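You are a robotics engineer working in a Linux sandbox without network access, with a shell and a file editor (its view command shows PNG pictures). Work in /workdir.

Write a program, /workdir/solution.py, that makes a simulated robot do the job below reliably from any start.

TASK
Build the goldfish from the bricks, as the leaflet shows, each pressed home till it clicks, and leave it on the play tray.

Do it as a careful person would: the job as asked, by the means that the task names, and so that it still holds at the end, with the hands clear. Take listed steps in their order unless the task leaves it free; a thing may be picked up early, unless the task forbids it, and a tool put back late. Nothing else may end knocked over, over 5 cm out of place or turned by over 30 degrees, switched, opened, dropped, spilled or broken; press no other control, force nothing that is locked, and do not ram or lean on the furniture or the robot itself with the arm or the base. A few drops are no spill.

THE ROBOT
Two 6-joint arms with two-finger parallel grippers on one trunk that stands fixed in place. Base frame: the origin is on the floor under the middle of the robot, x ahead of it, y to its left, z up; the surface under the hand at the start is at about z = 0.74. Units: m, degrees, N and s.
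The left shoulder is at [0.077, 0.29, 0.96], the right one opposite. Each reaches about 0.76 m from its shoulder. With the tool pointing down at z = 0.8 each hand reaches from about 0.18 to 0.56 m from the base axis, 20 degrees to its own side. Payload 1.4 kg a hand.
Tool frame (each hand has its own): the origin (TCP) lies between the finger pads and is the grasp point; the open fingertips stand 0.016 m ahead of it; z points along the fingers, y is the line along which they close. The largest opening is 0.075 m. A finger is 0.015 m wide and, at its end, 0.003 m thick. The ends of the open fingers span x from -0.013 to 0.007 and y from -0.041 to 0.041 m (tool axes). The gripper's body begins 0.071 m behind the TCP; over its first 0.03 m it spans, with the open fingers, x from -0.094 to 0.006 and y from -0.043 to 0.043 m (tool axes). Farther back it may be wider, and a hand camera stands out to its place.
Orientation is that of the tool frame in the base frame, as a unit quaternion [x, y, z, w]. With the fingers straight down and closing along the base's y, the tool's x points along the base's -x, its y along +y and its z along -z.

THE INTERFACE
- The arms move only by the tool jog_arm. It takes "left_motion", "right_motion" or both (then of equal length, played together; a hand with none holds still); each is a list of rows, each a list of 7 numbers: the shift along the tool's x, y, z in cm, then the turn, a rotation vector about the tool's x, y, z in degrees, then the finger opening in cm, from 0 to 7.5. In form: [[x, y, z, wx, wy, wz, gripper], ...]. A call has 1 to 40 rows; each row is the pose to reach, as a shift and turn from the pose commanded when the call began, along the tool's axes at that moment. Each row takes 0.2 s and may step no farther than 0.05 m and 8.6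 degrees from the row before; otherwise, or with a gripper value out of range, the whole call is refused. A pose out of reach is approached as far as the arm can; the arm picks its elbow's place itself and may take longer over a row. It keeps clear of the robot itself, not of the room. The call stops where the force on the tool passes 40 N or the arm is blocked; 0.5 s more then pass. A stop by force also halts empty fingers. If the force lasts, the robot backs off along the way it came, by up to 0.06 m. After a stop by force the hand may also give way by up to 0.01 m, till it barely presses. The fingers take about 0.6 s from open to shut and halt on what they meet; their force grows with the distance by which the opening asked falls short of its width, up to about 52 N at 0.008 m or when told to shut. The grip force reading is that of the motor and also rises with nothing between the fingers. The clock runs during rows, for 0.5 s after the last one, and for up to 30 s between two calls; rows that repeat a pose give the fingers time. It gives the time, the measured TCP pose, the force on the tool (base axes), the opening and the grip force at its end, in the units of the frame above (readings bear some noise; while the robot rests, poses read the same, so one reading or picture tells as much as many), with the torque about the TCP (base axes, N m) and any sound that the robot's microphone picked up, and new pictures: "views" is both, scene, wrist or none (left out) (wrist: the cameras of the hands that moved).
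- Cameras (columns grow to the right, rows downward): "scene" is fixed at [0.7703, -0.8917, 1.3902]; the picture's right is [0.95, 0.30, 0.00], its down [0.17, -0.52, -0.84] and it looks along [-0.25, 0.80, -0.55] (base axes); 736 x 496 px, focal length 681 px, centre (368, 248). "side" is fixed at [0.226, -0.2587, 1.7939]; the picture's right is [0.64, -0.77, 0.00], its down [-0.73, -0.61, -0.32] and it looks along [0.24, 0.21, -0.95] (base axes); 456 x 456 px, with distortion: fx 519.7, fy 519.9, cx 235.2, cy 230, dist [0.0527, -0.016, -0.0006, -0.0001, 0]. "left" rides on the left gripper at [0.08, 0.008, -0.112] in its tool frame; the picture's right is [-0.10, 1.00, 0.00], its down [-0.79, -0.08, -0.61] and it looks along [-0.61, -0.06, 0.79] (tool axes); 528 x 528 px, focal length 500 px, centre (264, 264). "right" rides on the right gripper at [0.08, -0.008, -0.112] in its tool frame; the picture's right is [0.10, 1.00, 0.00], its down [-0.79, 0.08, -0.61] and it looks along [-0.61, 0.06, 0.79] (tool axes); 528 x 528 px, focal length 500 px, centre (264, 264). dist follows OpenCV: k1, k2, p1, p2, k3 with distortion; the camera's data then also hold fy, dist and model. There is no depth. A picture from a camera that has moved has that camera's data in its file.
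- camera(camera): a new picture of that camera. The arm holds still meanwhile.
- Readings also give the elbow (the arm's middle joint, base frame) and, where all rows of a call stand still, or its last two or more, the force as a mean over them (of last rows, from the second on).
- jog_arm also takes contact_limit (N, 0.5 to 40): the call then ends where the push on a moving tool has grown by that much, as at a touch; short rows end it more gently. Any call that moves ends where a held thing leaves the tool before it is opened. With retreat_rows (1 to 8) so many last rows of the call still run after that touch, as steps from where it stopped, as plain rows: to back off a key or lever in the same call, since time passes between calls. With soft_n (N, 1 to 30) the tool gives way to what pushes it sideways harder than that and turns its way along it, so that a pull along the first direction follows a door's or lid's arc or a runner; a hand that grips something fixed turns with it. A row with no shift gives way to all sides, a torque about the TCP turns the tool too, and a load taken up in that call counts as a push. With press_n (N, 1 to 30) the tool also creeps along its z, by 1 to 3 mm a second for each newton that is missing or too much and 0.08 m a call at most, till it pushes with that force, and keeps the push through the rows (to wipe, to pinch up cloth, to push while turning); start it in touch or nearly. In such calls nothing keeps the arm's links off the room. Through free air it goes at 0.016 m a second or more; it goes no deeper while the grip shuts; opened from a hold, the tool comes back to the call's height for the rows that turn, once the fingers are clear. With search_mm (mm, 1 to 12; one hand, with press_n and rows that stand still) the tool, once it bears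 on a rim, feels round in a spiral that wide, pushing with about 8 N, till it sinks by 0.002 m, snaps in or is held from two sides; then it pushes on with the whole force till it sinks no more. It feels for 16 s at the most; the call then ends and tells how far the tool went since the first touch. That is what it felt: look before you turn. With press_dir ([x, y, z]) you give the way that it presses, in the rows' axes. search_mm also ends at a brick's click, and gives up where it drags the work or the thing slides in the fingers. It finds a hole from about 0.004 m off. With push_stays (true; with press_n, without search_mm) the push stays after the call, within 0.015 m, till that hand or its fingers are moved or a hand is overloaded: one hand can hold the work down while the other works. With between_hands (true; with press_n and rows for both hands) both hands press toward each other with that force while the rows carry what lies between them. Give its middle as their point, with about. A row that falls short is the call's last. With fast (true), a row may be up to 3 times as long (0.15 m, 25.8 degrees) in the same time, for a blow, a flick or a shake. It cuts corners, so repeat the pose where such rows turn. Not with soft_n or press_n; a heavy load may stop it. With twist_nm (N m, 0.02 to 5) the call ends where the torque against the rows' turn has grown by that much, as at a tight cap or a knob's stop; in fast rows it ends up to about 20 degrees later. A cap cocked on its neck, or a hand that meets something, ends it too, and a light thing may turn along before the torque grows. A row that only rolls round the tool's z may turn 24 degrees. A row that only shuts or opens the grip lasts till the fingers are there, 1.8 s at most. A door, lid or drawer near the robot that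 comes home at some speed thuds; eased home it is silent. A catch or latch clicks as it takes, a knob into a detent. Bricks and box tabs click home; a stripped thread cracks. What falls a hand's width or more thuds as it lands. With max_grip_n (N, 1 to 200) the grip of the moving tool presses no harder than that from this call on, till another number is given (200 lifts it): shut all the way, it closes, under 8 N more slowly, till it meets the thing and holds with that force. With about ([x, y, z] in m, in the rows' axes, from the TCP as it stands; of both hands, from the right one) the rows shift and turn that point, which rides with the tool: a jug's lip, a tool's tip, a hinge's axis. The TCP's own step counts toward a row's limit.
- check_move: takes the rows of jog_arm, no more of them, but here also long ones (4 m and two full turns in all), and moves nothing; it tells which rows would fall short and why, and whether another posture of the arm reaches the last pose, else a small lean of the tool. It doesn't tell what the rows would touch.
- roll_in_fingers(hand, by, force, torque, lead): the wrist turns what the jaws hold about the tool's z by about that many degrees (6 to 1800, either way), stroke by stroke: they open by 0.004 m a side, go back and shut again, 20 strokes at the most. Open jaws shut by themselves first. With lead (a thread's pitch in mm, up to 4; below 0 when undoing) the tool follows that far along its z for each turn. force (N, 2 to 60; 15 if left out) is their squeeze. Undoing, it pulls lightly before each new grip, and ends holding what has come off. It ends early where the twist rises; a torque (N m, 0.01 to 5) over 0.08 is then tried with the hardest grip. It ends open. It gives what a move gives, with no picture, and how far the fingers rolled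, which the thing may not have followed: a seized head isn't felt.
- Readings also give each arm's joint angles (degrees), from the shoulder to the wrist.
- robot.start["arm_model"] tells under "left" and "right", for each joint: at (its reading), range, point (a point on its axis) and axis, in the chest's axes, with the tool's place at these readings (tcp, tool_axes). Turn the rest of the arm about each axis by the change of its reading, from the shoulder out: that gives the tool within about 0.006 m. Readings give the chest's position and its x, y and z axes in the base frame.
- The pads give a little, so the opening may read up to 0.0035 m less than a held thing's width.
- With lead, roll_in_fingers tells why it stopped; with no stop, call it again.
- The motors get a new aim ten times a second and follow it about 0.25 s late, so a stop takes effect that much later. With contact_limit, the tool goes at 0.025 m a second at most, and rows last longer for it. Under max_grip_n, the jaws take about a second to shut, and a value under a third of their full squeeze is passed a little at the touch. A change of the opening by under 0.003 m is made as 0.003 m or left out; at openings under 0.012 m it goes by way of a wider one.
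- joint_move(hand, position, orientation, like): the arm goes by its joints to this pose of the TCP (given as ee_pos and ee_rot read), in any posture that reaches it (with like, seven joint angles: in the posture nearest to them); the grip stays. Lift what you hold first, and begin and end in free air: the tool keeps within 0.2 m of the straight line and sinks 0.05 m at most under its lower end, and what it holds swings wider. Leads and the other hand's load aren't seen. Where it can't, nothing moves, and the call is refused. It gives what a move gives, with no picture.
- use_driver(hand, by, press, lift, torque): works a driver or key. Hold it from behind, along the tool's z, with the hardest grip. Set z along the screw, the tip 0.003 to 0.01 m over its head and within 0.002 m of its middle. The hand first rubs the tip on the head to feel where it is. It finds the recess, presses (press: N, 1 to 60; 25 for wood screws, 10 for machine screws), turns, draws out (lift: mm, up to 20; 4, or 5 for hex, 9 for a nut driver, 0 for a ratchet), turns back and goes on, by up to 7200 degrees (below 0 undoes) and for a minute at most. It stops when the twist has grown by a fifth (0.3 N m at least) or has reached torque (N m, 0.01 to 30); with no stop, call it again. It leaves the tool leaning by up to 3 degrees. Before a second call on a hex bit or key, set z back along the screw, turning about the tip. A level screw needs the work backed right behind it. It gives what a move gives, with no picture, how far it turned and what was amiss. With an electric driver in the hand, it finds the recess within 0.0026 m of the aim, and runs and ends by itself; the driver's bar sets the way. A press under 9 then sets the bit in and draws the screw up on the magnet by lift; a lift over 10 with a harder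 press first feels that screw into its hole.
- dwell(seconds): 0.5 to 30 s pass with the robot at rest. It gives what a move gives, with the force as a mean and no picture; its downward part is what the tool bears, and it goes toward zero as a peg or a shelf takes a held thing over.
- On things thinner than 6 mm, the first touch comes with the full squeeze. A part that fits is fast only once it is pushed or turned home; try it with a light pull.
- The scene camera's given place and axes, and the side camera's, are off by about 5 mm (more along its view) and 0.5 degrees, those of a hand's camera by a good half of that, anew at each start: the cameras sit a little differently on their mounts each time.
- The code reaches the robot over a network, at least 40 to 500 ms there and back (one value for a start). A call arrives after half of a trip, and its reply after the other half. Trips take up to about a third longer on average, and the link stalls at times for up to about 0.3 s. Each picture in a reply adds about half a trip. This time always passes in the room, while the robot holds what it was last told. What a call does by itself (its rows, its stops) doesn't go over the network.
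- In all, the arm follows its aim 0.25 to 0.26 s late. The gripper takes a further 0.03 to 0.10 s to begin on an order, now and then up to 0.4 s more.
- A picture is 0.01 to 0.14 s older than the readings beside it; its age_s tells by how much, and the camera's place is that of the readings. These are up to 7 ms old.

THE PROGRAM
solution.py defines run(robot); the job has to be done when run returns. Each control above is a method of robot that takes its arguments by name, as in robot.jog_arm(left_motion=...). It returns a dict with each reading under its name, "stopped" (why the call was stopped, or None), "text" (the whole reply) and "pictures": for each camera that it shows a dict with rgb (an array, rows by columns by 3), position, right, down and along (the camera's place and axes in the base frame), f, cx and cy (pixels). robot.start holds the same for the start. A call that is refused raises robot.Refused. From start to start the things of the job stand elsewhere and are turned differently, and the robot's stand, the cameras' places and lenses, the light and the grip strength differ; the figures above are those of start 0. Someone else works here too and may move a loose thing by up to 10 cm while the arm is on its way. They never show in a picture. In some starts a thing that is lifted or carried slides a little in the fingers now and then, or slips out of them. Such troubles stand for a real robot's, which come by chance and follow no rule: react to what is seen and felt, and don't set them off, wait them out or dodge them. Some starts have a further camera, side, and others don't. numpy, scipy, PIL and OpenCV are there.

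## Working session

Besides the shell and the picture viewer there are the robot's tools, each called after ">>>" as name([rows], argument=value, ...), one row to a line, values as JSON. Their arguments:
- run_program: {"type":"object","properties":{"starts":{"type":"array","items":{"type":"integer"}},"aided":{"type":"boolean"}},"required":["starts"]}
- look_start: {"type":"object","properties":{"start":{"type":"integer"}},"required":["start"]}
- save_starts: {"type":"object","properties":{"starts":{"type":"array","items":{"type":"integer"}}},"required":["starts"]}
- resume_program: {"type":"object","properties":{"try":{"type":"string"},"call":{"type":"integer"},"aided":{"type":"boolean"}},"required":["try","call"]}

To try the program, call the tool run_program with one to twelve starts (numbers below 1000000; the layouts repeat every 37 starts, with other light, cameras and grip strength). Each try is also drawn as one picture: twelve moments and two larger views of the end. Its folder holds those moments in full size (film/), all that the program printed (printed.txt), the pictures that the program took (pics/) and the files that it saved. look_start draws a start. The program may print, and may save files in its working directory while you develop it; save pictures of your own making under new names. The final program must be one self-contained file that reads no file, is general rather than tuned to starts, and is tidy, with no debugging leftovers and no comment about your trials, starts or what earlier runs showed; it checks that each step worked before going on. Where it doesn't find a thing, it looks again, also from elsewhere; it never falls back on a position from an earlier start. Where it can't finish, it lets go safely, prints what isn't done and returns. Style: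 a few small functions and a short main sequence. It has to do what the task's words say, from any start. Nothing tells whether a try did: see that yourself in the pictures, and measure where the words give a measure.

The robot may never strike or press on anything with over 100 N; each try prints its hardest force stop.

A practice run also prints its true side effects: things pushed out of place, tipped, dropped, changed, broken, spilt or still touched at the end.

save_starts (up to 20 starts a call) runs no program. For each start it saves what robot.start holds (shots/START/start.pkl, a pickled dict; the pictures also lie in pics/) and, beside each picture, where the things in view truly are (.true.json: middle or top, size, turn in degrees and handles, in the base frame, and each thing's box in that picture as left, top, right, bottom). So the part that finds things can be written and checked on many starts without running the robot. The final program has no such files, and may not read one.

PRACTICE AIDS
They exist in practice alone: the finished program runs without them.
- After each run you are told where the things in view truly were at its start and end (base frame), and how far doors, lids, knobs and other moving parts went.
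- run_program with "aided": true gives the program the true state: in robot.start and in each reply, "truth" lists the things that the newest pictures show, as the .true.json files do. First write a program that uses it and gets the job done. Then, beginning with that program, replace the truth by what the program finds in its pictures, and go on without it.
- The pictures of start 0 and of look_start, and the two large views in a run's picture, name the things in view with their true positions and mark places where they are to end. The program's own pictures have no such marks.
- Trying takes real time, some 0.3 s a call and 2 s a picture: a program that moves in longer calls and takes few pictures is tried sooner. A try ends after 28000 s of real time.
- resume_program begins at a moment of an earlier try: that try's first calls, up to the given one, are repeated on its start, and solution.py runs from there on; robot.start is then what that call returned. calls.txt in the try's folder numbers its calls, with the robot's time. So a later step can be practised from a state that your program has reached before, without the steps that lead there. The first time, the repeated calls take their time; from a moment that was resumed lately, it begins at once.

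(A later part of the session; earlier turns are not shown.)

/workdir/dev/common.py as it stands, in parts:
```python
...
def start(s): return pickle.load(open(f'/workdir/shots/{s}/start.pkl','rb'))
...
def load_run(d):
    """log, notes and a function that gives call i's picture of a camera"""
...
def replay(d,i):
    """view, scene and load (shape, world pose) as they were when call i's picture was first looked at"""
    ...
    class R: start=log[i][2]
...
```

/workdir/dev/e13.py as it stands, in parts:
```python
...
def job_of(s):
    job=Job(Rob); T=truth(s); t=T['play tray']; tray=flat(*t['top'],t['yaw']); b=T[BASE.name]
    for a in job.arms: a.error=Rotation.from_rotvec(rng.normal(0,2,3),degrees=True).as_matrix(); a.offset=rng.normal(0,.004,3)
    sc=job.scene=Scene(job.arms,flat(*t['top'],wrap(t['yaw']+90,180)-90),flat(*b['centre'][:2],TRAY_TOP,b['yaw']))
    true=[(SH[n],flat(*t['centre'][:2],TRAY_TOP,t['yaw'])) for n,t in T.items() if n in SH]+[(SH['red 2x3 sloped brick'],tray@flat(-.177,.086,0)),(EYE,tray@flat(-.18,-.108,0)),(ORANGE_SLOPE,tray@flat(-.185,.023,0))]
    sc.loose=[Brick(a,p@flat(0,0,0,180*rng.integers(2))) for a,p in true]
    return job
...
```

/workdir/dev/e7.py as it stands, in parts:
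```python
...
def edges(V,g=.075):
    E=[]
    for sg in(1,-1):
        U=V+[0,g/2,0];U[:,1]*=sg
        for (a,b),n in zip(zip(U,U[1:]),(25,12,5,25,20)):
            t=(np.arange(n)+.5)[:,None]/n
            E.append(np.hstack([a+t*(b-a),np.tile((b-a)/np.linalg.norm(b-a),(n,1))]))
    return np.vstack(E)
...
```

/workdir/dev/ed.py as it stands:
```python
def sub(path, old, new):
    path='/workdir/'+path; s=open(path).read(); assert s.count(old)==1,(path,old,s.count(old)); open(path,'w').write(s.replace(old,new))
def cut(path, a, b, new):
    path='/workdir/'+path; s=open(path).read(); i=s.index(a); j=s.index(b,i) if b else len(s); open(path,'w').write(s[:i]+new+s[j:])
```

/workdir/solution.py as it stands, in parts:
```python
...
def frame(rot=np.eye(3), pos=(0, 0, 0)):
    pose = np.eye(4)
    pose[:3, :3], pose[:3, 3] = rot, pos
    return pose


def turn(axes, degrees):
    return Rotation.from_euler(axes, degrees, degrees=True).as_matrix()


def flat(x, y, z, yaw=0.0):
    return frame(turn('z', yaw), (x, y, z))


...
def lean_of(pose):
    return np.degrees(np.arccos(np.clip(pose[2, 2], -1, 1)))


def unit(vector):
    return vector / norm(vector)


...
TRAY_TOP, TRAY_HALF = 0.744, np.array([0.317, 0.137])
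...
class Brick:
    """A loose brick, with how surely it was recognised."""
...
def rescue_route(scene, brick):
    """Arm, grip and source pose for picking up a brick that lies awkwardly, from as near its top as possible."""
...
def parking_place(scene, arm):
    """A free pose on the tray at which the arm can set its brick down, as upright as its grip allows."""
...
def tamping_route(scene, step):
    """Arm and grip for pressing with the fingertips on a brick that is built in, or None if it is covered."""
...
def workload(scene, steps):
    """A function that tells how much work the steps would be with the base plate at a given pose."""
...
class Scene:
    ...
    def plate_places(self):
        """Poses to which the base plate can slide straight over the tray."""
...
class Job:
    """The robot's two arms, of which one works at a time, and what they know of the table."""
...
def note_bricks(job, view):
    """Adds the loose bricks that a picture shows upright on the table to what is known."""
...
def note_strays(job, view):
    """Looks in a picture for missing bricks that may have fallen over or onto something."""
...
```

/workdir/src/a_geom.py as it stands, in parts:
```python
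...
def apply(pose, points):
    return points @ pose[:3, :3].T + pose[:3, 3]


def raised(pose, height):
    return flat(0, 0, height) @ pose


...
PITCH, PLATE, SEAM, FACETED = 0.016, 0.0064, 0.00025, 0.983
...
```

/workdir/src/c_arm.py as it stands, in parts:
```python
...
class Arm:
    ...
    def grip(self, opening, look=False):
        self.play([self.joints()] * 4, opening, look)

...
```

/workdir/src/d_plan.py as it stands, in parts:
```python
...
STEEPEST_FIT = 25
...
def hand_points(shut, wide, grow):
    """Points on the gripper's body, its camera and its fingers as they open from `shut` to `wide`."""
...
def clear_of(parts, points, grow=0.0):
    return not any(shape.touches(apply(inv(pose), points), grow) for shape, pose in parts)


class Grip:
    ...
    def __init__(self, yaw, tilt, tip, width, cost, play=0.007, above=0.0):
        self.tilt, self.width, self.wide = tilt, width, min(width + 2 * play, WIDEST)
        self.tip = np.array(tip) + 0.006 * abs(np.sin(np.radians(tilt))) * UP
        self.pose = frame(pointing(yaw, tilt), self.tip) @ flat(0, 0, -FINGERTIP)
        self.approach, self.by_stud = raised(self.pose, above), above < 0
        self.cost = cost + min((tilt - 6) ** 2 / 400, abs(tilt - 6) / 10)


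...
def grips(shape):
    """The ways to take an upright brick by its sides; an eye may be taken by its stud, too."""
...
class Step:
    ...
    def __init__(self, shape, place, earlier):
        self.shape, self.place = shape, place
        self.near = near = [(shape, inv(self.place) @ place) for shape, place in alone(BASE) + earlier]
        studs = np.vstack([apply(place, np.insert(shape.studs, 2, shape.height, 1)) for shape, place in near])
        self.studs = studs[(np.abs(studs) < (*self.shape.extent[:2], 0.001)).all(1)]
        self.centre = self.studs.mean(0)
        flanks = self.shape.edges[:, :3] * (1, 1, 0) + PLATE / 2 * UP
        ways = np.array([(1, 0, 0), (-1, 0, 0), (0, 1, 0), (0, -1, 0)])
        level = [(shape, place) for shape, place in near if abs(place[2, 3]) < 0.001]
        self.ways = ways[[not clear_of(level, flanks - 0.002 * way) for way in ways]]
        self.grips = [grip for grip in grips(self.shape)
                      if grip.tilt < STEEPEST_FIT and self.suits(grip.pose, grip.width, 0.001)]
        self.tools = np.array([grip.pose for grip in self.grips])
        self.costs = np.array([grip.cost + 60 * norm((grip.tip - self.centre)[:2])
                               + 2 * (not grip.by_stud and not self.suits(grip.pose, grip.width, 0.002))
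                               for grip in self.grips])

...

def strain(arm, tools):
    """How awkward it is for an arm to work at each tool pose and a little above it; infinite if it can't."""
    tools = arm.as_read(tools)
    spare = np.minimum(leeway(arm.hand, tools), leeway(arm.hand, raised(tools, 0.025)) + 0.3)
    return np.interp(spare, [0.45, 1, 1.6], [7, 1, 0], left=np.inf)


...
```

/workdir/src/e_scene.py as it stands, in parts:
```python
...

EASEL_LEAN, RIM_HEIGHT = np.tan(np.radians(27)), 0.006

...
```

```bash
cd /workdir && cat dev/ed.py && cat dev/e13.py && cat dev/common.py && cat dev/trace.py && cat dev/tap.py && cat dev/short.py && cat dev/sumr.py
```

```text
def sub(path, old, new):
    path='/workdir/'+path; s=open(path).read(); assert s.count(old)==1,(path,old,s.count(old)); open(path,'w').write(s.replace(old,new))
def cut(path, a, b, new):
    path='/workdir/'+path; s=open(path).read(); i=s.index(a); j=s.index(b,i) if b else len(s); open(path,'w').write(s[:i]+new+s[j:])
from common import *
from solution import *
SH={s.name:s for s,_ in LEAFLET}
class Rob: start=start(0)
rng=np.random.default_rng(0)
def job_of(s):
    job=Job(Rob); T=truth(s); t=T['play tray']; tray=flat(*t['top'],t['yaw']); b=T[BASE.name]
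    for a in job.arms: a.error=Rotation.from_rotvec(rng.normal(0,2,3),degrees=True).as_matrix(); a.offset=rng.normal(0,.004,3)
    sc=job.scene=Scene(job.arms,flat(*t['top'],wrap(t['yaw']+90,180)-90),flat(*b['centre'][:2],TRAY_TOP,b['yaw']))
    true=[(SH[n],flat(*t['centre'][:2],TRAY_TOP,t['yaw'])) for n,t in T.items() if n in SH]+[(SH['red 2x3 sloped brick'],tray@flat(-.177,.086,0)),(EYE,tray@flat(-.18,-.108,0)),(ORANGE_SLOPE,tray@flat(-.185,.023,0))]
    sc.loose=[Brick(a,p@flat(0,0,0,180*rng.integers(2))) for a,p in true]
    return job
if __name__=='__main__':
  if len(sys.argv)<2:
    t0=time.time(); steps=Job(Rob).steps; print(time.time()-t0)
    for st in steps: print(st.shape.name,len(st.studs),st.centre*1000,st.ways.tolist(),len(st.grips),sorted({(round(yaw_of(g.pose@flat(0,0,0,90))-90)%360) for g in st.grips}),'tight',sum(not st.suits(g.pose,g.width,.002) for g in st.grips),st.costs.min().round(1))
  for s in map(int,sys.argv[1:]):
    job=job_of(s); sc=job.scene; t0=time.time(); w=workload(sc,job.steps); b0=sc.base
    stay=min((b0@flat(0,0,0,y) for y in (0,180)),key=w)
    best=min((p@flat(0,0,0,y) for p in sc.plate_places() for y in (0,180)),key=lambda p:w(p)+60*norm((p-b0)[:2,3])); t1=time.time()
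    sc.base=stay if w(stay)<w(best)+60*norm((best-b0)[:2,3])+4 else best
    out=''
    while job.left_to_do():
        st=job.next_step()
        b=min((b for b in sc.loose if b.shape is st.shape),key=lambda b:direct_costs(sc,st,b.pose).min()); r=direct_route(sc,st,b,b.pose)
        if r: a,g,_=r; out+=f' {a.hand[0]}{g.tilt}'
        else:
            r,stop=detour(sc,st,b)
            if r: a0,g0,_=r; a,g,_=direct_route(sc,st,b,stop); out+=f' [{a0.hand[0]}{g0.tilt}>{a.hand[0]}{g.tilt}]'
            else: out+=' FAIL'
        if r:
            c=seat_costs(a,st,sc.base)[st.grips.index(g)]
            out+=f'({c:.0f})'*int(c>3.5)+'s'*g.by_stud
        sc.loose.remove(b); sc.built=sc.built+[(st.shape,st.place)]
    print(s,'w',round(w(stay)),round(w(sc.base)),sc.base[:2,3],out,round(t1-t0),round(time.time()-t1),flush=True)
import sys; sys.path.insert(0,'/workdir/dev')
import pickle, json, glob, os, time, cv2, numpy as np
np.set_printoptions(precision=2, suppress=True, linewidth=190)
NAMES={'blue base plate':'blue 6x10 plate','light blue two-by-three brick':'light blue 2x3 brick','green round brick':'green 2x2 round brick','white two-by-four building plate':'white 2x4 plate','green round plate':'green 2x2 round plate','orange two-by-four brick':'orange 2x4 brick','orange two-by-three brick':'orange 2x3 brick','yellow two-by-four building plate':'yellow 2x4 plate','orange two-by-three building plate':'orange 2x3 plate','orange two-by-four building plate':'orange 2x4 plate','orange two-by-two brick':'orange 2x2 brick','orange two-by-two sloped brick':'orange 2x2 sloped brick','red two-by-two sloped brick':'red 2x2 sloped brick','white one-by-two brick':'white 1x2 brick','black round brick':'black 1x1 round brick'}
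def start(s): return pickle.load(open(f'/workdir/shots/{s}/start.pkl','rb'))
def truth(s):
    T={}
    for f in glob.glob(f'/workdir/shots/{s}/pics/*.true.json'):
        for t in json.load(open(f))['things']: T[NAMES.get(t['name'],t['name'])]=t
    return T
SHOTS=sorted(int(d) for d in os.listdir('/workdir/shots'))
def sheet(tiles,n,path='/workdir/dev/v.png'):
    tiles=list(tiles); tiles+=[tiles[0]*0]*(-len(tiles)%n)
    cv2.imwrite(path,np.vstack([np.hstack(tiles[i:i+n]) for i in range(0,len(tiles),n)])[...,::-1])
def load_run(d):
    """log, notes and a function that gives call i's picture of a camera"""
    d=glob.glob(f'/workdir/runs/{d}')[0]
    log,notes=pickle.load(open(d+'/log.pkl','rb')); index={}
    for f in sorted(glob.glob(d+'/pics/*.json')):
        j=json.load(open(f))
        if 'position' in j: index[(f.split('_')[-1][:-5],tuple(j['position']),j.get('age_s'))]=f[:-5]+'.png'
    def pic(i,c):
        p=dict(log[i][2]['pictures'][c]); p['rgb']=cv2.imread(index[(c,tuple(p['position']),p.get('age_s'))])[...,::-1]; return p
    return log,notes,pic
def replay(d,i):
    """view, scene and load (shape, world pose) as they were when call i's picture was first looked at"""
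    import solution as S
    log,notes,pic=load_run(d) if isinstance(d,str) else d
    st=[n for n in notes if n[0]==i and n[1]=='view'][0][2]; h=st['hand']; A=st['arms'][h]
    class R: start=log[i][2]
    arms=[S.Arm(R,x) for x in S.HANDS]
    for a in arms: B=st['arms'][a.hand]; a.error,a.mount,a.offset=B['error'],B['mount'],B.get('offset',a.offset)
    a=arms[S.HANDS.index(h)]; a.reply={**log[i][2],'pictures':{h:pic(i,h)}}
    sc=S.Scene(arms,st['tray'],st['base']); sc.loose=[S.Brick(S.LEAFLET[k][0],p,s) for k,p,s in st['loose']]; sc.merit=st.get('merit',.6)
    sc.built=S.alone(S.BASE)+(S.LEAFLET[:st['built']-1] if isinstance(st['built'],int) else [(S.LEAFLET[k][0],p) for k,p in st['built']])
    a.load=A['load'] and S.Brick(S.LEAFLET[A['load'][0]][0],*A['load'][1:])
    return a.view(),sc,a
def draw(v,items,box=None,k=2,gain=1):
    """items: (parts, pose, colour[, others])"""
    import solution as S
    x0,y0,x1,y1=box or (0,0,528,400)
    im=cv2.resize(np.uint8(255*(v.rgb[y0:y1,x0:x1]/255)**(1/gain)),None,fx=k,fy=k,interpolation=cv2.INTER_CUBIC)
    for parts,pose,col,*o in items:
        e=S.visible_edges(v,parts,pose,*o)
        for p in ((v.show(S.apply(pose,e[:,:3]))-(x0,y0)+.5)*k-.5).round().astype(int):
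            if 0<=p[0]<im.shape[1] and 0<=p[1]<im.shape[0]: im[p[1],p[0]]=col
    return im
import sys as _sys, copy as _copy
_G = globals(); _R = {}
def say(*a): print(len(_R['r'].log) - 1, *a, flush=True, file=_R['f'])
def _wrap(owner, name, after=None, before=None):
    f = owner[name] if isinstance(owner, dict) else getattr(owner, name)
    def g(*a, **k):
        if before: before(*a, **k)
        try: r = f(*a, **k)
        except Trouble as e:
            if not getattr(e, 'told', 0): e.told = 1; say('TROUBLE in', name, e)
            raise
        if after: after(r, *a, **k)
        return r
    if isinstance(owner, dict): owner[name] = g
    else: setattr(owner, name, g)
def xy(p): return None if p is None else np.r_[p[:3, 3] * 1000, yaw_of(p), lean_of(p)].round(1)
def _state(job):
    sc = job.scene; sh = [s for s, _ in LEAFLET]
    if sc is None: return None
    return dict(tray=sc.tray, base=sc.base, built=[(sh.index(s), p) for s, p in sc.built[1:]], loose=[(sh.index(b.shape), b.pose, b.score) for b in sc.loose], hand=job.arm and job.arm.hand, merit=sc.merit,
                arms={a.hand: dict(error=a.error, offset=a.offset.copy(), mount=a.mount, command=a.command, opening=a.opening, clicks=a.clicks, lags=a.lags.copy(), load=a.load and (sh.index(a.load.shape), a.load.pose, a.load.score)) for a in job.arms})
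def _note(tag): _R['r'].note(tag, _state(_R['job']))
_wrap(Job, '__init__', lambda r, job, robot: _R.update(job=job))
_wrap(Arm, 'view', lambda r, a: _note('view'))
_wrap(Arm, 'play', lambda r, a, *x, **k: [say('   ', l) for l in extra(a.reply)[0] if not l.startswith('stops so')])
_wrap(Arm, 'level', lambda r, a, *x: say('level', a.hand, mm(frame(a.error))[3:], a.offset * 1e3, xy(r)))
_wrap(_G, 'fit', lambda r, *a, **k: _R.update(merit=round(r[1], 2)))
_wrap(_G, 'calibrate', lambda r, *a: say('mount', mm(r[0]), round(r[1], 2)))
_wrap(_G, 'find_tray', lambda r, *a: say('tray', xy(r[0]), round(r[1], 2)))
_wrap(_G, 'find_model', lambda r, *a: say('find_model', xy(r[0]), round(r[1], 2)))
_wrap(_G, 'note_bricks', lambda r, job, *a, **k: say('noted', job.arm.hand, len(job.scene.loose), 'of', len(job.left_to_do()), [(b.shape.name, round(float(b.score), 2)) for b in job.scene.loose if b.score < .68]))
_wrap(_G, 'see_brick', lambda r, sc, v, b, pose, wide: say('  see', b.shape.name, mm(inv(pose) @ r), _R['merit']))
_wrap(_G, 'see_model'); _wrap(_G, 'see_load', lambda r, a, *x: say('    load', mm(inv(_R['lp']) @ a.load.pose), round(a.load.score, 2)), lambda a, *x: _R.update(lp=a.load.pose)); _wrap(_G, 'recover', None, lambda j: (_note('recover'), say('RECOVER'))); _wrap(_G, 'fetch'); _wrap(_G, 'travel')
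_wrap(_G, 'straddle', lambda r, sc, a, grip, *x: say('  straddled', mm(inv(grip.pose) @ inv(r) @ a.tool())))
_wrap(_G, 'take', lambda a, job, b, route, *x: say('  held', mm(route[1].pose @ a.load.pose), round(a.load.score, 2), a.width()),
      lambda job, b, route, *x: say(' take', b.shape.name, route[0].hand, 'yaw', round(yaw_of(route[1].pose @ flat(0, 0, 0, 90)) - 90), 'tilt', route[1].tilt, 'tip', route[1].tip * 1000, 'at', xy(route[2])))
_wrap(_G, 'put_down', None, lambda sc, a, pose, *x: say(' put_down', xy(pose)))
_wrap(_G, 'shift_plate', lambda r, job: say('plate', xy(job.scene.base)))
_wrap(_G, 'add_brick', lambda r, job, st: say('DONE', len(job.scene.built) - 1, 'unclicked', job.unclicked(), 'merit', round(job.scene.merit, 2), 'clock', job.arm.reply['clock'], 'real', round(time.time() - _R['r'].t0)),
      lambda job, st: (_note('step'), say('STEP', len(job.scene.built), st.shape.name)))
def _look(r, s, *a, **k):
    say('   ', _sys._getframe(2).f_code.co_name[:7].ljust(7), np.array([s.out * 1e3, s.across * 1e3, s.up * 1e3, s.gap * 1e3, s.turned, lean_of(inv(s.seat) @ s.brick)]), 'd', round(s.depth * 1e3, 2), 'm', round(s.arm.load.score, 2), round(s.scene.merit, 2), 'F', (s.arm.reply.get(s.arm.hand + '_mean force') or s.arm.value('ft_force'))[2])
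_wrap(Seating, 'look', _look)
_wrap(Seating, 'come_near', lambda r, s: say('  attempt aim', s.aim * 1e3, 'away', s.arm.axes() @ s.away, 'side', s.side, 'q', s.arm.joints().round()))
_wrap(_G, 'tamp', lambda r, job, st, f: say(' tamped', st.shape.name, r, 'unclicked', job.unclicked()))
_wrap(_G, 'feel_for_stud', lambda r, a: say('  felt', a.width()))
_wrap(_G, 'rescue_route', lambda r, *a: say('  rescue')); _wrap(_G, 'prepare'); _wrap(Seating, 'find_seat'); _wrap(_G, 'free_hand')
_wrap(_G, 'note_strays', lambda r, job, v: say('strays', [(b.shape.name, round(float(b.score), 2), xy(b.pose)) for b in job.scene.loose if b.astray() or b.score < .7]))
_run = run
def run(robot):
    robot = _R['r'] = Tap(robot); _R['f'] = open('trace.txt', 'w')
    try: _run(robot)
    except Exception: traceback.print_exc(file=_sys.stdout)
    finally: robot.save(); print('BUILT', _R['job'].scene and len(_R['job'].scene.built) - 1)


import pickle, time, traceback
class Tap:
    """dev only: records every call"""
    def __init__(s, robot):
        s._r, s.start, s.Refused, s.t0 = robot, robot.start, robot.Refused, time.time()
        s.log = [('start', {}, s.slim(robot.start), 0, 0)]; s.notes = []
    def slim(s, r):
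        return {**r, 'pictures': {k: {a: b for a, b in p.items() if a != 'rgb'} for k, p in (r.get('pictures') or {}).items()}}
    def __getattr__(s, name):
        def call(**kw):
            t = time.time(); r = getattr(s._r, name)(**kw); s.log.append((name, kw, s.slim(r), t - s.t0, time.time() - t)); return r
        return call
    def note(s, *a): s.notes.append((len(s.log) - 1,) + a)
    def save(s):
        pickle.dump((s.log, s.notes), open('log.pkl', 'wb'))
        print('real time', round(time.time() - s.t0), 'in calls', round(sum(l[4] for l in s.log)), 'calls', len(s.log), 'pictures', sum(len(l[2]['pictures']) for l in s.log), 'clock', s.log[-1][2].get('clock'))
np.set_printoptions(precision=2, suppress=True, linewidth=170)
def mm(T): 
    e = untwist(T); return np.r_[e[:3] * 1000, np.degrees(e[3:])]
def extra(r): return [l for l in r['text'].split('\n') if not l.startswith(('left_', 'right_', 'chest', 'clock', 'left joints', 'right joints'))], r['stopped']
PATIENCE = 3
import sys,glob,re
for d in sorted(glob.glob(f'/workdir/runs/{sys.argv[1]}*')):
    L=open(d+'/trace.txt').read().split('\n'); out=[]; att=0; c0=None; tr=[]
    for l in L:
        w=l.split()
        if len(w)<2: continue
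        if w[1]=='STEP' and c0 is None: c0=int(w[0])
        if w[1]=='attempt': att+=1
        if w[1]=='TROUBLE': tr.append(f'{w[0]}:'+' '.join(w[3:])[:70])
        if w[1]=='DONE': out.append(f'{w[2]}@{c0}:{int(w[0])-c0}'+'*'*(att-1)); att=0; c0=None
    print(d.split('/')[-1],' '.join(out)); print('    ',' | '.join(tr))
```

```bash
cd /workdir && grep -n "suits" -A4 dev/src_016/d_plan.py | head -40; cat dev/ts.sh dev/tr.sh dev/show.py
```

```text
68:                      if grip.tilt < STEEPEST_FIT and self.suits(grip.pose, grip.width, 0.001)]
69-        self.tools = np.array([grip.pose for grip in self.grips])
70-        self.costs = np.array([grip.cost + 60 * norm(grip.tip[:2] - self.studs.mean(0)[:2]) for grip in self.grips])
71-
72:    def suits(self, tool, width, grow=0.0):
73-        """Whether the hand, at this pose in the brick's axes, keeps off what is built already."""
74-        return clear_of(self.near, apply(tool, hand_points(width, width + 0.004, grow)))
75-
76-
#!/bin/sh
# seating lines only; runs of line_up shortened to the last
/workdir/dev/tr.sh $1 $2 $3 | grep -v ' see \|stops so far\|straddled' | sed 's/ m 0\.[0-9]* 0\.[0-9]*//' | awk '{ if ($2=="line_up") {n++; l=$0} else { if (n) print l, "x" n; n=0; print } }' | cut -c1-105
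#!/bin/sh
awk -v a=$2 -v b=$3 '$1+0>=a && $1+0<=b' /workdir/runs/$1/trace.txt | sed 's/  */ /g; s/\[ /[/g' | cut -c1-150
"""show.py run:call[:k] ... draws the refitted model and the load"""
from common import *
import solution as S
from solution import *
t=[]; Rs={}
args=[a for a in sys.argv[1:] if ':' in a]; plain='-p' in sys.argv; crop='-c' in sys.argv
for arg in args:
    run,calls=arg.split(':'); R=Rs.get(run) or Rs.setdefault(run,load_run(run))
    for i in map(int,calls.split(',')):
        try: v,sc,a=replay(R,i)
        except IndexError:
            c=list(R[0][i][2]['pictures'])[0]; v=View(R[2](i,c)); v.rgb=cv2.resize(v.rgb,(528,400)) if c=='scene' else v.rgb; sc=None
        items=[]
        if not plain and sc:
            p,me=fit_model(v,colour_masks(v,sc.tray),sc.built,sc.base,a.carried())
            items=[(sc.built,p,(255,255,0),a.carried())]*(me>0)+[(alone(s),q,(0,255,0)) for s,q in a.carried()]
        im=draw(v,items,(132,90,396,290) if crop else (0,0,528,400),2 if crop else 1,1.4)
        t.append(cv2.putText(im,f'{run[-3:]}:{i}',(4,16),0,.5,(255,255,255),1))
sheet(t,3 if len(t)>4 or len(t)==3 else 2)
```

```bash
cd /workdir && cat > /tmp/p.py <<'EOF'
import sys; sys.path.insert(0,'/workdir/dev')
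from ed import *
cut('src/d_plan.py', "        self.grips = [grip for grip in grips(self.shape)", "def strain(", '''        self.grips = [grip for grip in grips(self.shape) if grip.tilt < STEEPEST_FIT and self.allows(grip, 0.001)]
        self.tools = np.array([grip.pose for grip in self.grips])
        self.costs = np.array([grip.cost + 60 * norm((grip.tip - self.centre)[:2])
                               + 2 * (grip.midway and not self.allows(grip, 0.002)) for grip in self.grips])

    def allows(self, grip, margin):
        """A grip midway up a brick needs its margin downward as well."""
        return self.suits(raised(grip.pose, -margin * grip.midway), grip.width, margin)

    def suits(self, tool, width, margin=0.0):
        """Whether the hand, at this pose in the brick's axes, keeps off what is built already."""
        return clear_of(self.near, apply(tool, hand_points(width, width + 0.004, margin)))


''')
sub('src/d_plan.py', "        self.approach, self.by_stud = raised(self.pose, above), above < 0\n", "        self.approach, self.by_stud, self.midway = raised(self.pose, above), above < 0, not above and tip[2] > PLATE\n")
EOF
python /tmp/p.py && ./build.sh dev/tap.py dev/trace.py && cd dev && timeout 300 python e13.py
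```

```text
0.5135097503662109
green 2x2 round brick 4 [0. 0. 0.] [] 144 [0, 30, 60, 90, 120, 150, 180, 210, 240, 270, 300, 330] tight 0 0.0
light blue 2x3 brick 6 [0. 0. 0.] [] 96 [0, 90, 180, 270] tight 0 0.0
green 2x2 round plate 4 [0. 0. 0.] [] 24 [0, 90, 180, 270] tight 0 0.0
white 2x4 plate 6 [8. 0. 0.] [[1, 0, 0]] 36 [0, 180] tight 0 0.0
orange 2x4 brick 8 [0. 0. 0.] [] 96 [0, 90, 180, 270] tight 0 0.0
orange 2x3 brick 4 [-8.  0.  0.] [[1, 0, 0]] 68 [0, 180] tight 1 0.0
yellow 2x4 plate 4 [0. 0. 0.] [] 12 [90, 270] tight 0 0.4
orange 2x4 plate 6 [8. 0. 0.] [[-1, 0, 0]] 36 [0, 180] tight 0 0.0
orange 2x3 plate 4 [-8.  0.  0.] [[1, 0, 0]] 36 [0, 180] tight 1 0.0
orange 2x2 sloped brick 4 [ 0. -0. -0.] [] 24 [0, 180] tight 0 0.0
orange 2x2 brick 4 [ 0.  0. -0.] [[1, 0, 0]] 20 [0, 180] tight 1 0.0
red 2x2 sloped brick 4 [ 0.  0. -0.] [[-1, 0, 0]] 24 [0, 180] tight 0 0.0
white 1x2 brick 2 [ 0.  0. -0.] [[0, -1, 0]] 7 [90, 270] tight 1 0.3
black 1x1 round brick 1 [ 0.  0. -0.] [[1, 0, 0]] 35 [0, 30, 90, 150, 180, 210, 270, 330] tight 10 0.3
black 1x1 round brick 1 [ 0.  0. -0.] [[1, 0, 0], [0, 1, 0]] 16 [0, 90, 180, 270] tight 10 1.7
red 2x3 sloped brick 6 [0. 0. 0.] [] 72 [0, 180] tight 0 0.0
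orange 2x2 sloped brick 4 [0. 0. 0.] [[1, 0, 0]] 20 [0, 180] tight 1 0.0
```

```bash
cd /workdir/dev && (timeout 560 python e13.py $(seq 0 2 36) > /tmp/pa.txt 2>&1 & timeout 560 python e13.py $(seq 1 2 35) > /tmp/pb.txt 2>&1; wait; cat /tmp/pa.txt /tmp/pb.txt | sort -n)
```

```text
0 w 21 21 [ 0.47 -0.09]  r9 [r30>r9] r9 l23 l23 r9 r9 [l23>r9] [l42>r9] r9 r9 l16 [l9>r-5] r-12 [l9>r2]s [l30>r2] [l23>r9] 0 7
1 w 526 26 [0.53 0.11]  l23 l9 l16 [r2>l16] [r16>l16] l9 l9 [r2>l16] l9 l2 l23 [r16>l-5] [r23>l-5] [r23>l-5] [r30>l2]s [r9>l-5] [r9>l2] 0 7
2 w 570 26 [ 0.51 -0.08]  l23 r9 l23 r9 r16 [l9>r9] [l9>r16] r23 r9 r16 [l16>r16] r23 r23 r23 [r23>r2]s r23 [l9>r16] 0 3
3 w 14 14 [ 0.38 -0.01]  r9 r23 r9 l9 l9 r9 r9 [l16>l9] [l23>l9] r9 r9 l9 l-5 l2s [l9>r2]s [l16>l9] l9 0 3
4 w 19 19 [ 0.45 -0.01]  r9 [l30>l9] r9 l9 l9 r9 r9 l16 [l23>l9] l9 r9 l23 l23 l2s l2s [l16>l9] r9 0 3
5 w 496 32 [0.52 0.04]  l23 l9 l23 [r42>l9] r23 l9 l16 r23 l23 l23 l16 [r16>r23] [r30>l23] [r30>l2]s [r36>l2]s [r9>l16] [r9>l9] 0 6
6 w 648 45 [0.51 0.04]  [l30>l23] l16 l23 [r9>l23] r23 l16 l23 r23 l16 l-12(6) l23 [r9>r23] [r23>l-5] [r23>l-12] [r23>l-5]s [r9>l23] [r9>l23] 0 7
7 w 14 14 [0.43 0.05]  l16 l23 r23 l9 l9 [r16>r16] r23 l9 l23 l2 r23 l2 l2 l2s l9s l9 [r-12>r16] 0 3
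8 w 6 6 [0.42 0.08]  l9 l23 r16 l9 l9 r9 r9 l9 l16 l9 r16 l9 l-5 l-5 l2s l2 r9 0 0
9 w 20 20 [0.47 0.04]  r9 [l36>l2] r9 l9 l16 r16 r16 [l30>l16] [l36>l2] r9 r16 l16 l-12 l-5 l2s [l30>l9] [l16>l9] 0 5
10 w 38 21 [0.51 0.12]  l9 l9 l9 [r23>l9] [r16>l9] l9 l9 [r16>l9] l9 l9 l9 [r23>l9] [r36>l-5] [r36>l-5] [r42>l2]s l16 [r16>l9] 0 5
11 w 45 19 [0.54 0.21]  l23 l9 l9 [r36>l9] l23 l9 l9 l9 l9 l9 l23 [l23>l9] [r42>l-5] [l42>l-5] [l36>l2]s l9 l16 0 3
12 w 18 18 [ 0.44 -0.01]  r9 [l30>l9] r9 l9 l16 r9 r9 l16 [l23>l9] r9 r9 l16 l23 l2s l2s [l-5>l9] l9 0 3
13 w 30 30 [ 0.48 -0.03]  r9 [l42>l16] r9 l16 l23 [r16>r16] r16 [l23>r23] [l36>l16] [r16>r9] r16 [l9>r23] l23 l-5s l9s [l36>l23] l16 0 7
14 w 17 17 [0.44 0.01]  r9 [l30>l9] r9 l9 l9 r9 r9 [l23>l9] [l30>l2] r9 r9 l16 l-12 l-12 l2s [l23>l9] l9 0 3
15 w 18 18 [ 0.45 -0.02]  r9 [l36>l9] r9 l9 l16 r9 r9 [l23>l16] [l30>l9] r9 r9 l23 l23 l2s l2s [l23>l16] l9 0 4
16 w 10 10 [0.43 0.06]  r9 l23 r9 l9 l9 r16 r9 l9 l-5 l2 r16 l9 l23 l2s l2s l9 r23 1 0
17 w 457 21 [0.49 0.06]  [l30>l2] l9 l16 r23 r16 l9 l23 r16 l9 l2 [l36>l2] [r2>r9] [r16>l-5] [r9>l-5] [r9>l2]s l-5 l2 0 4
18 w 646 50 [0.51 0.02]  l23 l16 l23 [r36>l23] r23 l23 l23 r23 l23 r-12(7) l23 r23 [r23>l23] [r30>l23] [r30>l16]s [r9>l23] l16 0 4
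19 w 680 40 [ 0.52 -0.06]  l23 r16 l23 r-5 r23 [l9>r23] [l9>r23] r-12 r-5 r-12 [l23>r-5] [r16>l23] [r30>r-5] [r30>r-12] [r30>r-5]s r-12 [l16>r23] 0 6
20 w 27 27 [ 0.46 -0.07]  r9 [r36>r9] r9 l23 l23 r9 r9 [l36>r9] [l42>r9] [r9>r9] r9 [l9>r16] l23 l-12 [l9>r16]s [l42>r9] [l30>l23] 1 9
21 w 20 20 [ 0.42 -0.13]  r9 r23 r9 l23 [l2>r9] r9 r9 [l23>r9] [r30>r9] r-5 r9 [l9>r9] l23 r-5 r16s [l30>r9] [l23>r9] 0 8
22 w 74 23 [0.51 0.06]  l2 l9 l16 [r23>l9] r23 l9 l9 r23 l16 l16 l9 [r23>r23] [r36>l-5] [r36>l-5] [r36>l2]s l23 [r9>l9] 1 6
23 w 5 5 [0.4 0. ]  r9 l16 r9 l9 l9 r9 r9 l9 l9 r9 r9 l9 l-5 l2s l2s l9 l9 0 0
24 w 25 25 [ 0.47 -0.12]  r9 [r30>r9] r9 l23 l23 [r23>r9] r9 l23 [l42>r9] [r16>r9] r9 l16 r23 r-5 r2s [l30>r9] [l9>r9] 0 7
25 w 20 20 [0.46 0.  ]  r9 [l36>l9] r9 l9 l9 r16 r9 [l16>l16] [l23>l9] r16 r9 l16 l23 l2s l2s [l23>l9] l2 0 4
26 w 15 15 [0.44 0.07]  r16 l23 r16 l9 l9 [r16>l16] r23 l9 l-5 l9 r23 l9 l23 l2s l2s l2 [l42>l9] 0 3
27 w 320 15 [ 0.48 -0.03]  l23 r9 l16 r9 r16 l23 l23 r23 r9 l16 l23 r-12 r23 r-5 r2s r-5 r-5 0 0
28 w 26 9 [0.45 0.03]  l9 r9 l9 r9 r2 l9 l9 r2 r9 l9 l9 r-5 r23 r-5 r2s l16 r16 0 0
29 w 21 21 [0.46 0.01]  r9 [l36>l9] r9 l9 l16 r16 r9 [l23>r9] [l30>l9] r9 r16 l23 l23 l2s l2s [l30>l16] l16 0 3
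30 w 23 23 [ 0.46 -0.  ]  r9 [l36>l9] r9 l9 l16 [r16>r16] r16 l23 [l30>l9] l16 r16 l23 l23 l2s l2s l23 [r23>l9] 0 4
31 w 575 32 [0.51 0.04]  [l36>l16] l2 l23 r23 r23 l2 l23 r23 l2 r23 [l36>l-5] [r9>r16] [r9>l-5] [r16>l-5] [r16>l2]s [l9>l-5] l-5 0 5
32 w 50 7 [ 0.46 -0.04]  l16 r9 l9 r9 r9 l23 l16 r9 r9 r9 l23 r16 r23 r-5 r2s r-5 l23 0 0
33 w 423 19 [0.53 0.16]  l23 l9 l9 [r16>l9] l23 l9 l16 l9 l9 l9 l23 [r16>l9] [r16>l-5] [r23>l-5] [r30>l2]s l9 l9 0 3
34 w 8 8 [0.43 0.1 ]  l9 l23 l16 l9 l9 r23 r23 l2 l-5 l9 l16 l9 l-5 l-5 l2s l2 r23 0 0
35 w 23 23 [0.48 0.  ]  r9 [l42>l9] r9 l9 l23 r16 r16 [l23>l23] [l30>l9] r16 r16 [l9>r23] l23 l2s l2s [l30>r16] l9 0 5
36 w 32 32 [ 0.49 -0.01]  r9 [l42>l16] r9 l16 l23 r23 r16 [l30>r9] [l36>l16] l23 r16 [l9>r23] l23 l23 l9s [l30>l23] r23 0 5
```

```bash
cd /workdir/dev && (python -m pyflakes solution.py 2>&1 | head; cat > lint.py <<'EOF'
import ast,sys,builtins,re,symtable
src=open('/workdir/dev/solution.py').read(); tree=ast.parse(src)
top=symtable.symtable(src,'s','exec'); G={s.get_name() for s in top.get_symbols() if s.is_assigned() or s.is_imported() or s.is_namespace()}
def walk(t):
    for s in t.get_symbols():
        if s.is_global() and s.is_referenced() and s.get_name() not in G and not hasattr(builtins,s.get_name()): print('undefined',t.get_name(),s.get_name())
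        if t.get_type()=='function' and s.is_local() and not s.is_referenced() and s.get_name() not in('_','self','.0') and not any(s.get_name() in [x.get_name() for x in c.get_symbols() if x.is_free()] for c in t.get_children()): print('unused local',t.get_name(),s.get_name())
    for c in t.get_children(): walk(c)
walk(top)
for g in sorted(G):
    if len(re.findall(r'\b'+g+r'\b',src))<2: print('unused',g)
stores={n.attr for n in ast.walk(tree) if isinstance(n,ast.Attribute) and isinstance(n.ctx,ast.Store)}|{f.name for c in ast.walk(tree) if isinstance(c,ast.ClassDef) for f in c.body if isinstance(f,ast.FunctionDef)}
loads={n.attr for n in ast.walk(tree) if isinstance(n,ast.Attribute) and isinstance(n.ctx,ast.Load)}
print('unused attrs',stores-loads)
import numpy as np,cv2
from scipy.spatial.transform import Rotation
known=set(dir(np))|set(dir(cv2))|set(dir(np.ndarray))|set(dir(Rotation))|set(dir(list))|set(dir(dict))|set(dir(str))|set(dir(np.linalg))
print('unknown attrs',loads-stores-known)
for i,l in enumerate(src.split('\n'),1):
    if len(l)>120: print('long',i,len(l))
EOF
python lint.py)
```

```text
python3.13: No module named pyflakes
unused local spins pose
unused local fit depths
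unused local fit eye
unused local calibrate opening
unused local tumbled count
unused local detect_stray eye
unused local detect_stray ray
unused local play back
unused local hand_points shut
unused local hand_points wide
unused local hand_points thick
unused local odd_grips width
unused local odd_grips inside
unused local __init__ flanks
unused local __init__ level
unused local direct_costs sources
unused local ferry_route tools
unused local detour costs
unused local detour fetch
unused local rescue_route costs
unused local tamping_route top
unused local tamping_route tools
unused local tamping_route costs
unused local plate_route tools
unused local plate_route costs
unused local workload lying
unused local workload step
unused local workload arm
unused local things without
unused local things model
unused local free_spots disc
unused local plate_places rim
unused local plate_places yaw
unused local plate_places shift
unused local next_step earlier
unused local travel level
unused local missing least
unused local missing sure
unused local note_bricks colour
unused local note_strays base
unused local note_strays merit
unused local note_strays things
unused local lambda tool
unused local lambda tool
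unused local let_go tool
unused local let_go near
unused local come_near shift
unused RIM_HEIGHT
unused attrs {'__init__', 'length'}
unknown attrs {'reduceat', 'camera', 'default_rng', 'jog_arm', 'Refused', 'start', 'joint_move', 'uniform'}
long 475 121
long 477 121
long 484 121
long 510 125
long 527 121
long 844 122
long 971 121
long 1059 123
long 1226 122
long 1236 123
long 1410 122
long 1484 124
long 1491 130
```

```bash
cd /workdir && python dev/sumr.py 016; grep -n "noted\|find_model\|level" runs/016_start383/trace.txt | head -20; ls runs; du -sh runs; df -h /workdir | tail -1
```

```text
016_start370 1@16:15 2@31:24 3@55:15 4@70:18 5@88:29 6@117:19 7@136:22* 8@158:55*** 9@213:30 10@243:17 11@260:21 12@281:28 13@309:26* 14@335:34*
     446:add_brick the black 1x1 round brick didn't go onto its studs | 456:take the black 1x1 round brick wasn't gripped squarely | 467:straddle the fingers didn't get round the brick
016_start371 1@26:15 2@41:13 3@54:15 4@69:28 5@97:25 6@122:19* 7@141:19 8@160:35* 9@195:111******** 10@306:17 11@323:13 12@336:46* 13@382:39 14@421:35
     201:see_model the base plate isn't where it was | 274:add_brick the orange 2x3 plate didn't go onto its studs | 393:see_brick the white 1x2 brick isn't where it was | 473:take the black 1x1 round brick wasn't gripped squarely | 481:take the black 1x1 round brick wasn't gripped squarely | 502:see_model the base plate isn't where it was
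016_start373 1@18:18 2@36:41** 3@77:21 4@98:17 5@115:15 6@130:16 7@146:14 8@160:36 9@196:22 10@218:15 11@233:23 12@256:21 13@277:52*** 14@329:20
     58:see_model the base plate isn't where it was | 168:straddle the fingers didn't get round the brick | 350:see_brick the black 1x1 round brick isn't where it was | 357:take the black 1x1 round brick wasn't gripped squarely | 365:take the black 1x1 round brick wasn't gripped squarely
016_start375 1@28:18 2@46:156***********
     115:see_model the base plate isn't where it was | 202:fetch the green 2x2 round plate can't be brought to its seat | 209:see_model the base plate isn't where it was | 227:see_model the base plate isn't where it was
016_start378 1@14:15 2@29:18 3@47:15 4@62:16 5@78:17 6@95:18 7@113:18 8@131:15 9@146:17 10@163:13 11@176:21* 12@197:19 13@216:14 14@230:13
     248:play the left arm was stopped: stopped in row 2 (left hand): the force | 257:take the black 1x1 round brick wasn't gripped squarely | 274:fetch no loose black 1x1 round brick is to be seen
016_start383 1@19:29* 2@48:37 3@85:14 4@99:16 5@115:19 6@134:31 7@165:25* 8@190:23 9@213:28 10@241:16 11@257:17 12@274:29 13@303:25 14@328:33* 15@361:23 16@384:38* 17@422:19
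     49:see_brick the light blue 2x3 brick isn't where it was | 365:take the black 1x1 round brick wasn't gripped squarely
016_start390 1@16:18 2@34:25 3@59:14 4@73:26 5@99:23 6@122:17 7@139:48***** 8@187:30 9@217:34 10@251:18 11@269:15 12@284:42* 13@326:18 14@344:31* 15@375:19* 16@394:28 17@422:25
     101:see_brick the orange 2x4 brick isn't where it was | 226:see_brick the orange 2x3 plate isn't where it was
016_start399 1@13:12 2@25:23 3@48:13 4@61:15 5@76:15 6@91:17 7@108:59*******
     148:add_brick the yellow 2x4 plate didn't go onto its studs | 167:fetch the orange 2x4 plate can't be brought to its seat | 170:fetch the orange 2x4 plate can't be brought to its seat | 173:fetch the orange 2x4 plate can't be brought to its seat
6:5 find_model [487.3 -27.  749.3  95.1   0.7] 0.49
7:6 find_model [481.6 -34.7 746.9  95.3   1.1] 0.71
8:6 level left [-0.08  1.13 -0.15] [479.7 -32.8 745.6  95.1   0. ]
9:8 find_model [480.2 -12.6 747.7  98.2   3.3] 0.58
10:8 level right [-2.04  2.54 -2.99] [481.9 -20.6 742.7  95.1   0. ]
11:9 noted right 2 of 17 [('light blue 2x3 brick', 0.68)]
12:10 noted right 8 of 17 [('light blue 2x3 brick', 0.68)]
13:11 noted right 15 of 17 [('light blue 2x3 brick', 0.68), ('orange 2x4 brick', 0.6), ('white 2x4 plate', 0.56)]
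14:12 noted right 15 of 17 [('orange 2x4 brick', 0.6), ('white 2x4 plate', 0.56)]
15:14 noted left 16 of 17 []
16:15 noted left 16 of 17 []
17:17 noted right 16 of 17 []
18:19 noted left 17 of 17 []
56:52 find_model [481.8 -22.9 747.8  95.1   0.8] 0.58
57:52 level right [-1.31  2.71 -2.97] [480.  -21.1 747.2  95.1   0. ]
58:53 noted right 16 of 16 []
171:150 find_model [481.3 -15.5 746.2  94.4   1.3] 0.63
282:247 find_model [474.4 -23.9 749.4  94.2   1.3] 0.58
417:368 find_model [483.6 -42.6 745.5  91.8   0. ] 0.68
418:368 level left [-0.09  1.09 -0.16] [483.6 -42.7 745.5  91.8   0. ]
004_start4
005_start21
006_start29
007_start13
008_start29
009_start29
010_start103
010_start29
010_start66
012_start103
012_start29
012_start66
013_start103
013_start29
013_start66
014_start103
014_start140
014_start66
015_start0
015_start13
015_start140
016_start370
016_start371
016_start373
016_start375
016_start378
016_start383
016_start390
016_start399
1.4G	runs
/dev/vda        252G  3.4G   78G   5% /
```

```bash
cd /workdir/dev && cat > e30.py <<'EOF'
from common import *
from solution import *
from e13 import job_of
import solution as S
# planner helpers on synthetic scenes
for s in (0,6,13):
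    job=job_of(s); sc=job.scene; w=workload(sc,job.steps)
    sc.base=min((p@flat(0,0,0,y) for p in sc.plate_places() for y in (0,180)),key=lambda p:w(p)+60*norm((p-sc.base)[:2,3]))
    out=''
    t0=time.time()
    for n,st in enumerate(job.steps):
        b=[b for b in sc.loose if b.shape is st.shape][0]
        res=''
        for rot in (turn('x',90),turn('y',90),turn('y',-90),turn('x',180)):
            old=b.pose; R=old[:3,:3]@rot; low=(b.shape.edges[:,:3]@R.T)[:,2].min()
            b.pose=frame(R,np.r_[old[:2,3]-(R@b.shape.middle)[:2],TRAY_TOP-low])
            seq=''
            for k in range(4):
                try:
                    a,g,src=rescue_route(sc,b); sc.loose.remove(b); a.load=Brick(b.shape,inv(g.pose))
                    a.reply={**a.reply,a.hand+'_ee_pos':(src@g.pose)[:3,3]}
                    try: p=parking_place(sc,a)
                    finally: sc.loose.append(b); a.load=None
                    seq+=f'{lean_of(p):.0f}>'
                    if lean_of(p)<40: break
                    # falls to the nearest side
                    z=p[:3,2]; z2=unit(z*(1,1,0)); ax=np.cross(z,z2); R=Rotation.from_rotvec(ax/ (norm(ax)+1e-9)*np.arccos(np.clip(z@z2,-1,1))).as_matrix()@p[:3,:3]
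                    low=(b.shape.edges[:,:3]@R.T)[:,2].min(); b.pose=frame(R,np.r_[p[:2,3],TRAY_TOP-low])
                except Trouble as e: seq+='X'+str(e)[-6:]; break
            res+=' | '+seq; b.pose=old
        sc.loose.remove(b); sc.built=sc.built+[(st.shape,st.place)]
        r=tamping_route(sc,st)
        print(s,n+1,st.shape.name[:22].ljust(22),'tamp',r and (r[0].hand[0],r[1].tilt),[int(bool(tamping_route(sc,x))) for x in job.steps[max(n-3,0):n]],res)
    print(time.time()-t0)
EOF
timeout 550 python e30.py
```

```text
0 1 green 2x2 round brick  tamp ('r', 9) []  | 30> | 14> | 14> | 102>30>
0 2 light blue 2x3 brick   tamp ('r', 9) [1]  | 12> | Xt lies | Xt lies | 108>76>76>76>
0 3 green 2x2 round plate  tamp ('r', 9) [0, 1]  | 46>14> | 6> | 14> | 110>14>
0 4 white 2x4 plate        tamp ('r', 9) [0, 0, 1]  | 46>86>86>86> | 6> | 22> | 102>86>86>86>
0 5 orange 2x4 brick       tamp ('r', 9) [0, 0, 1]  | 12> | 54>54>54>54> | 6> | 102>54>54>54>
0 6 orange 2x3 brick       tamp ('r', 9) [0, 0, 1]  | 12> | 20> | 14> | 102>54>54>54>
0 7 yellow 2x4 plate       tamp ('r', 9) [0, 1, 0]  | 12> | 6> | 6> | 102>22>
0 8 orange 2x4 plate       tamp ('r', 9) [0, 0, 1]  | 12> | Xt lies | Xt lies | 108>52>52>52>
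0 9 orange 2x3 plate       tamp ('r', 9) [0, 1, 1]  | Xt lies | Xt lies | Xt lies | Xt lies
0 10 orange 2x2 sloped bric tamp ('r', 9) [1, 0, 1]  | 12> | 6> | 28> | 102>54>54>54>
0 11 orange 2x2 brick       tamp ('r', 9) [0, 1, 1]  | 30> | 6> | 6> | 102>30>
0 12 red 2x2 sloped brick   tamp ('r', 2) [1, 1, 1]  | 12> | 38> | 6> | 102>38>
0 13 white 1x2 brick        tamp ('r', 9) [1, 1, 1]  | 12> | 14> | 6> | 102>30>
0 14 black 1x1 round brick  tamp ('r', 9) [1, 1, 1]  | 30> | 6> | 20> | 102>6>
0 15 black 1x1 round brick  tamp ('r', 9) [1, 1, 1]  | 12> | 20> | 6> | 102>20>
0 16 red 2x3 sloped brick   tamp ('r', 9) [1, 1, 1]  | 12> | Xt lies | Xt lies | 108>52>52>52>
0 17 orange 2x2 sloped bric tamp ('r', 9) [0, 0, 1]  | 12> | 70>70>70>70> | 6> | 102>70>70>70>
7.608051300048828
6 1 green 2x2 round brick  tamp ('l', 23) []  | 12> | 30> | 22> | 108>6>
6 2 light blue 2x3 brick   tamp ('l', 16) [1]  | 46>14> | 12> | 12> | 108>6>
6 3 green 2x2 round plate  tamp ('r', 16) [0, 1]  | 62>62>46>38> | 14> | 30> | 110>46>46>38>
6 4 white 2x4 plate        tamp ('l', 16) [0, 0, 1]  | Xe down | 6> | 22> | 102>70>70>70>
6 5 orange 2x4 brick       tamp ('l', 23) [0, 0, 1]  | 38> | 6> | 6> | 102>38>
6 6 orange 2x3 brick       tamp ('l', 16) [0, 0, 1]  | 12> | 14> | 6> | 102>22>
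6 7 yellow 2x4 plate       tamp ('l', 16) [0, 1, 0]  | 12> | 36> | 36> | 108>28>
6 8 orange 2x4 plate       tamp ('l', 23) [0, 0, 1]  | 30> | 6> | 6> | 102>22>
6 9 orange 2x3 plate       tamp ('l', 16) [0, 1, 1]  | 38> | 12> | 12> | 108>46>46>46>
6 10 orange 2x2 sloped bric tamp ('l', 23) [1, 0, 1]  | 12> | 38> | 6> | 102>38>
6 11 orange 2x2 brick       tamp ('l', 16) [0, 1, 1]  | 12> | Xt lies | Xt lies | 108>68>68>68>
6 12 red 2x2 sloped brick   tamp ('r', 16) [1, 1, 1]  | 12> | 6> | 46>62>62>62> | 102>54>54>54>
6 13 white 1x2 brick        tamp ('l', 16) [1, 1, 1]  | 12> | 12> | 86>52>52>52> | 108>52>52>52>
6 14 black 1x1 round brick  tamp ('l', 16) [1, 1, 1]  | 62>38> | 22> | 22> | 108>38>
6 15 black 1x1 round brick  tamp ('l', 16) [1, 1, 1]  | 12> | 22> | 38> | 102>54>70>70>
6 16 red 2x3 sloped brick   tamp ('l', 16) [1, 1, 1]  | 30> | 12> | 6> | 102>30>
6 17 orange 2x2 sloped bric tamp ('l', 16) [0, 0, 1]  | 12> | 6> | 30> | 102>14>
6.764423847198486
13 1 green 2x2 round brick  tamp ('r', 9) []  | 12> | 14> | 14> | 102>22>
13 2 light blue 2x3 brick   tamp ('l', 9) [1]  | 12> | Xt lies | Xt lies | 108>70>70>70>
13 3 green 2x2 round plate  tamp ('r', 9) [0, 1]  | 46>22> | 22> | 14> | 110>22>
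13 4 white 2x4 plate        tamp ('r', 9) [0, 0, 1]  | 38> | 6> | 6> | 102>14>
13 5 orange 2x4 brick       tamp ('r', 9) [0, 0, 0]  | 12> | 30> | 6> | 102>46>38>
13 6 orange 2x3 brick       tamp ('r', 2) [0, 0, 1]  | 62>54>36> | 44>44>62>62> | 12> | 108>54>54>36>
13 7 yellow 2x4 plate       tamp ('r', 9) [0, 1, 0]  | 12> | 6> | 14> | 102>6>
13 8 orange 2x4 plate       tamp ('r', 9) [0, 0, 1]  | 70>70>70>70> | Xt lies | Xt lies | 108>62>62>62>
13 9 orange 2x3 plate       tamp ('l', 9) [0, 1, 1]  | 12> | Xt lies | Xt lies | 108>70>70>70>
13 10 orange 2x2 sloped bric tamp ('r', 9) [1, 0, 1]  | 62>62>62>62> | 52>44>62>62> | 6> | 102>62>62>62>
13 11 orange 2x2 brick       tamp ('l', 16) [0, 1, 1]  | 38> | 6> | 6> | 102>6>
13 12 red 2x2 sloped brick   tamp ('r', 9) [1, 1, 1]  | 46>22> | 6> | 30> | 102>30>
13 13 white 1x2 brick        tamp ('l', 9) [1, 1, 1]  | 22> | 6> | 14> | 102>22>
13 14 black 1x1 round brick  tamp ('l', 9) [1, 1, 1]  | 22> | 6> | 20> | 102>12>
13 15 black 1x1 round brick  tamp ('l', 9) [1, 1, 1]  | 12> | 28> | 6> | 102>38>
13 16 red 2x3 sloped brick   tamp ('r', 16) [0, 1, 1]  | 70>70>70>70> | Xt lies | Xt lies | 108>70>70>70>
13 17 orange 2x2 sloped bric tamp ('l', 9) [0, 0, 1]  | 54>54>54>54> | 6> | 46>46>54>54> | 102>46>46>54>
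8.139477729797363
```

```bash
cd /workdir && echo "PATIENCE = 4" > dev/short.py && sed -i 's/^EASEL_LEAN, RIM_HEIGHT = np.tan(np.radians(27)), 0.006/EASEL_LEAN = np.tan(np.radians(27))/' src/e_scene.py && ./build.sh dev/tap.py dev/trace.py dev/short.py && cd dev && cat > e31.py <<'EOF'
from common import *
from solution import *
import solution as S
R=load_run('016_start383')
class Rob: start=start(0)
for i in (9,10,11):
    v,sc,a=replay(R,i); job=Job(Rob); job.scene=sc; sc.loose=[]; t=time.time(); note_bricks(job,v); print(i,[(b.shape.name,round(b.score,2)) for b in sc.loose],time.time()-t)
t=time.time(); sc.loose=sc.loose[1:]; job.steps=[s for s in job.steps if s.shape.colour in('red',)]; note_strays(job,v); print([(b.shape.name,round(b.score,2),round(lean_of(b.pose))) for b in sc.loose],time.time()-t)
EOF
timeout 300 python e31.py
```

```text
9 [('red 2x3 sloped brick', np.float64(0.74)), ('light blue 2x3 brick', np.float64(0.68))] 1.7966668605804443
10 [('orange 2x2 sloped brick', np.float64(0.93)), ('orange 2x2 brick', np.float64(0.91)), ('orange 2x3 brick', np.float64(0.85)), ('green 2x2 round brick', np.float64(0.85)), ('yellow 2x4 plate', np.float64(0.85)), ('green 2x2 round plate', np.float64(0.83))] 2.6168932914733887
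11 [('black 1x1 round brick', np.float64(0.96)), ('red 2x2 sloped brick', np.float64(0.94)), ('orange 2x2 sloped brick', np.float64(0.91)), ('black 1x1 round brick', np.float64(0.87)), ('orange 2x4 plate', np.float64(0.71)), ('orange 2x4 brick', np.float64(0.59)), ('white 2x4 plate', np.float64(0.56))] 1.2771103382110596
[('red 2x2 sloped brick', np.float64(0.94), 0)] 0.11138033866882324
```

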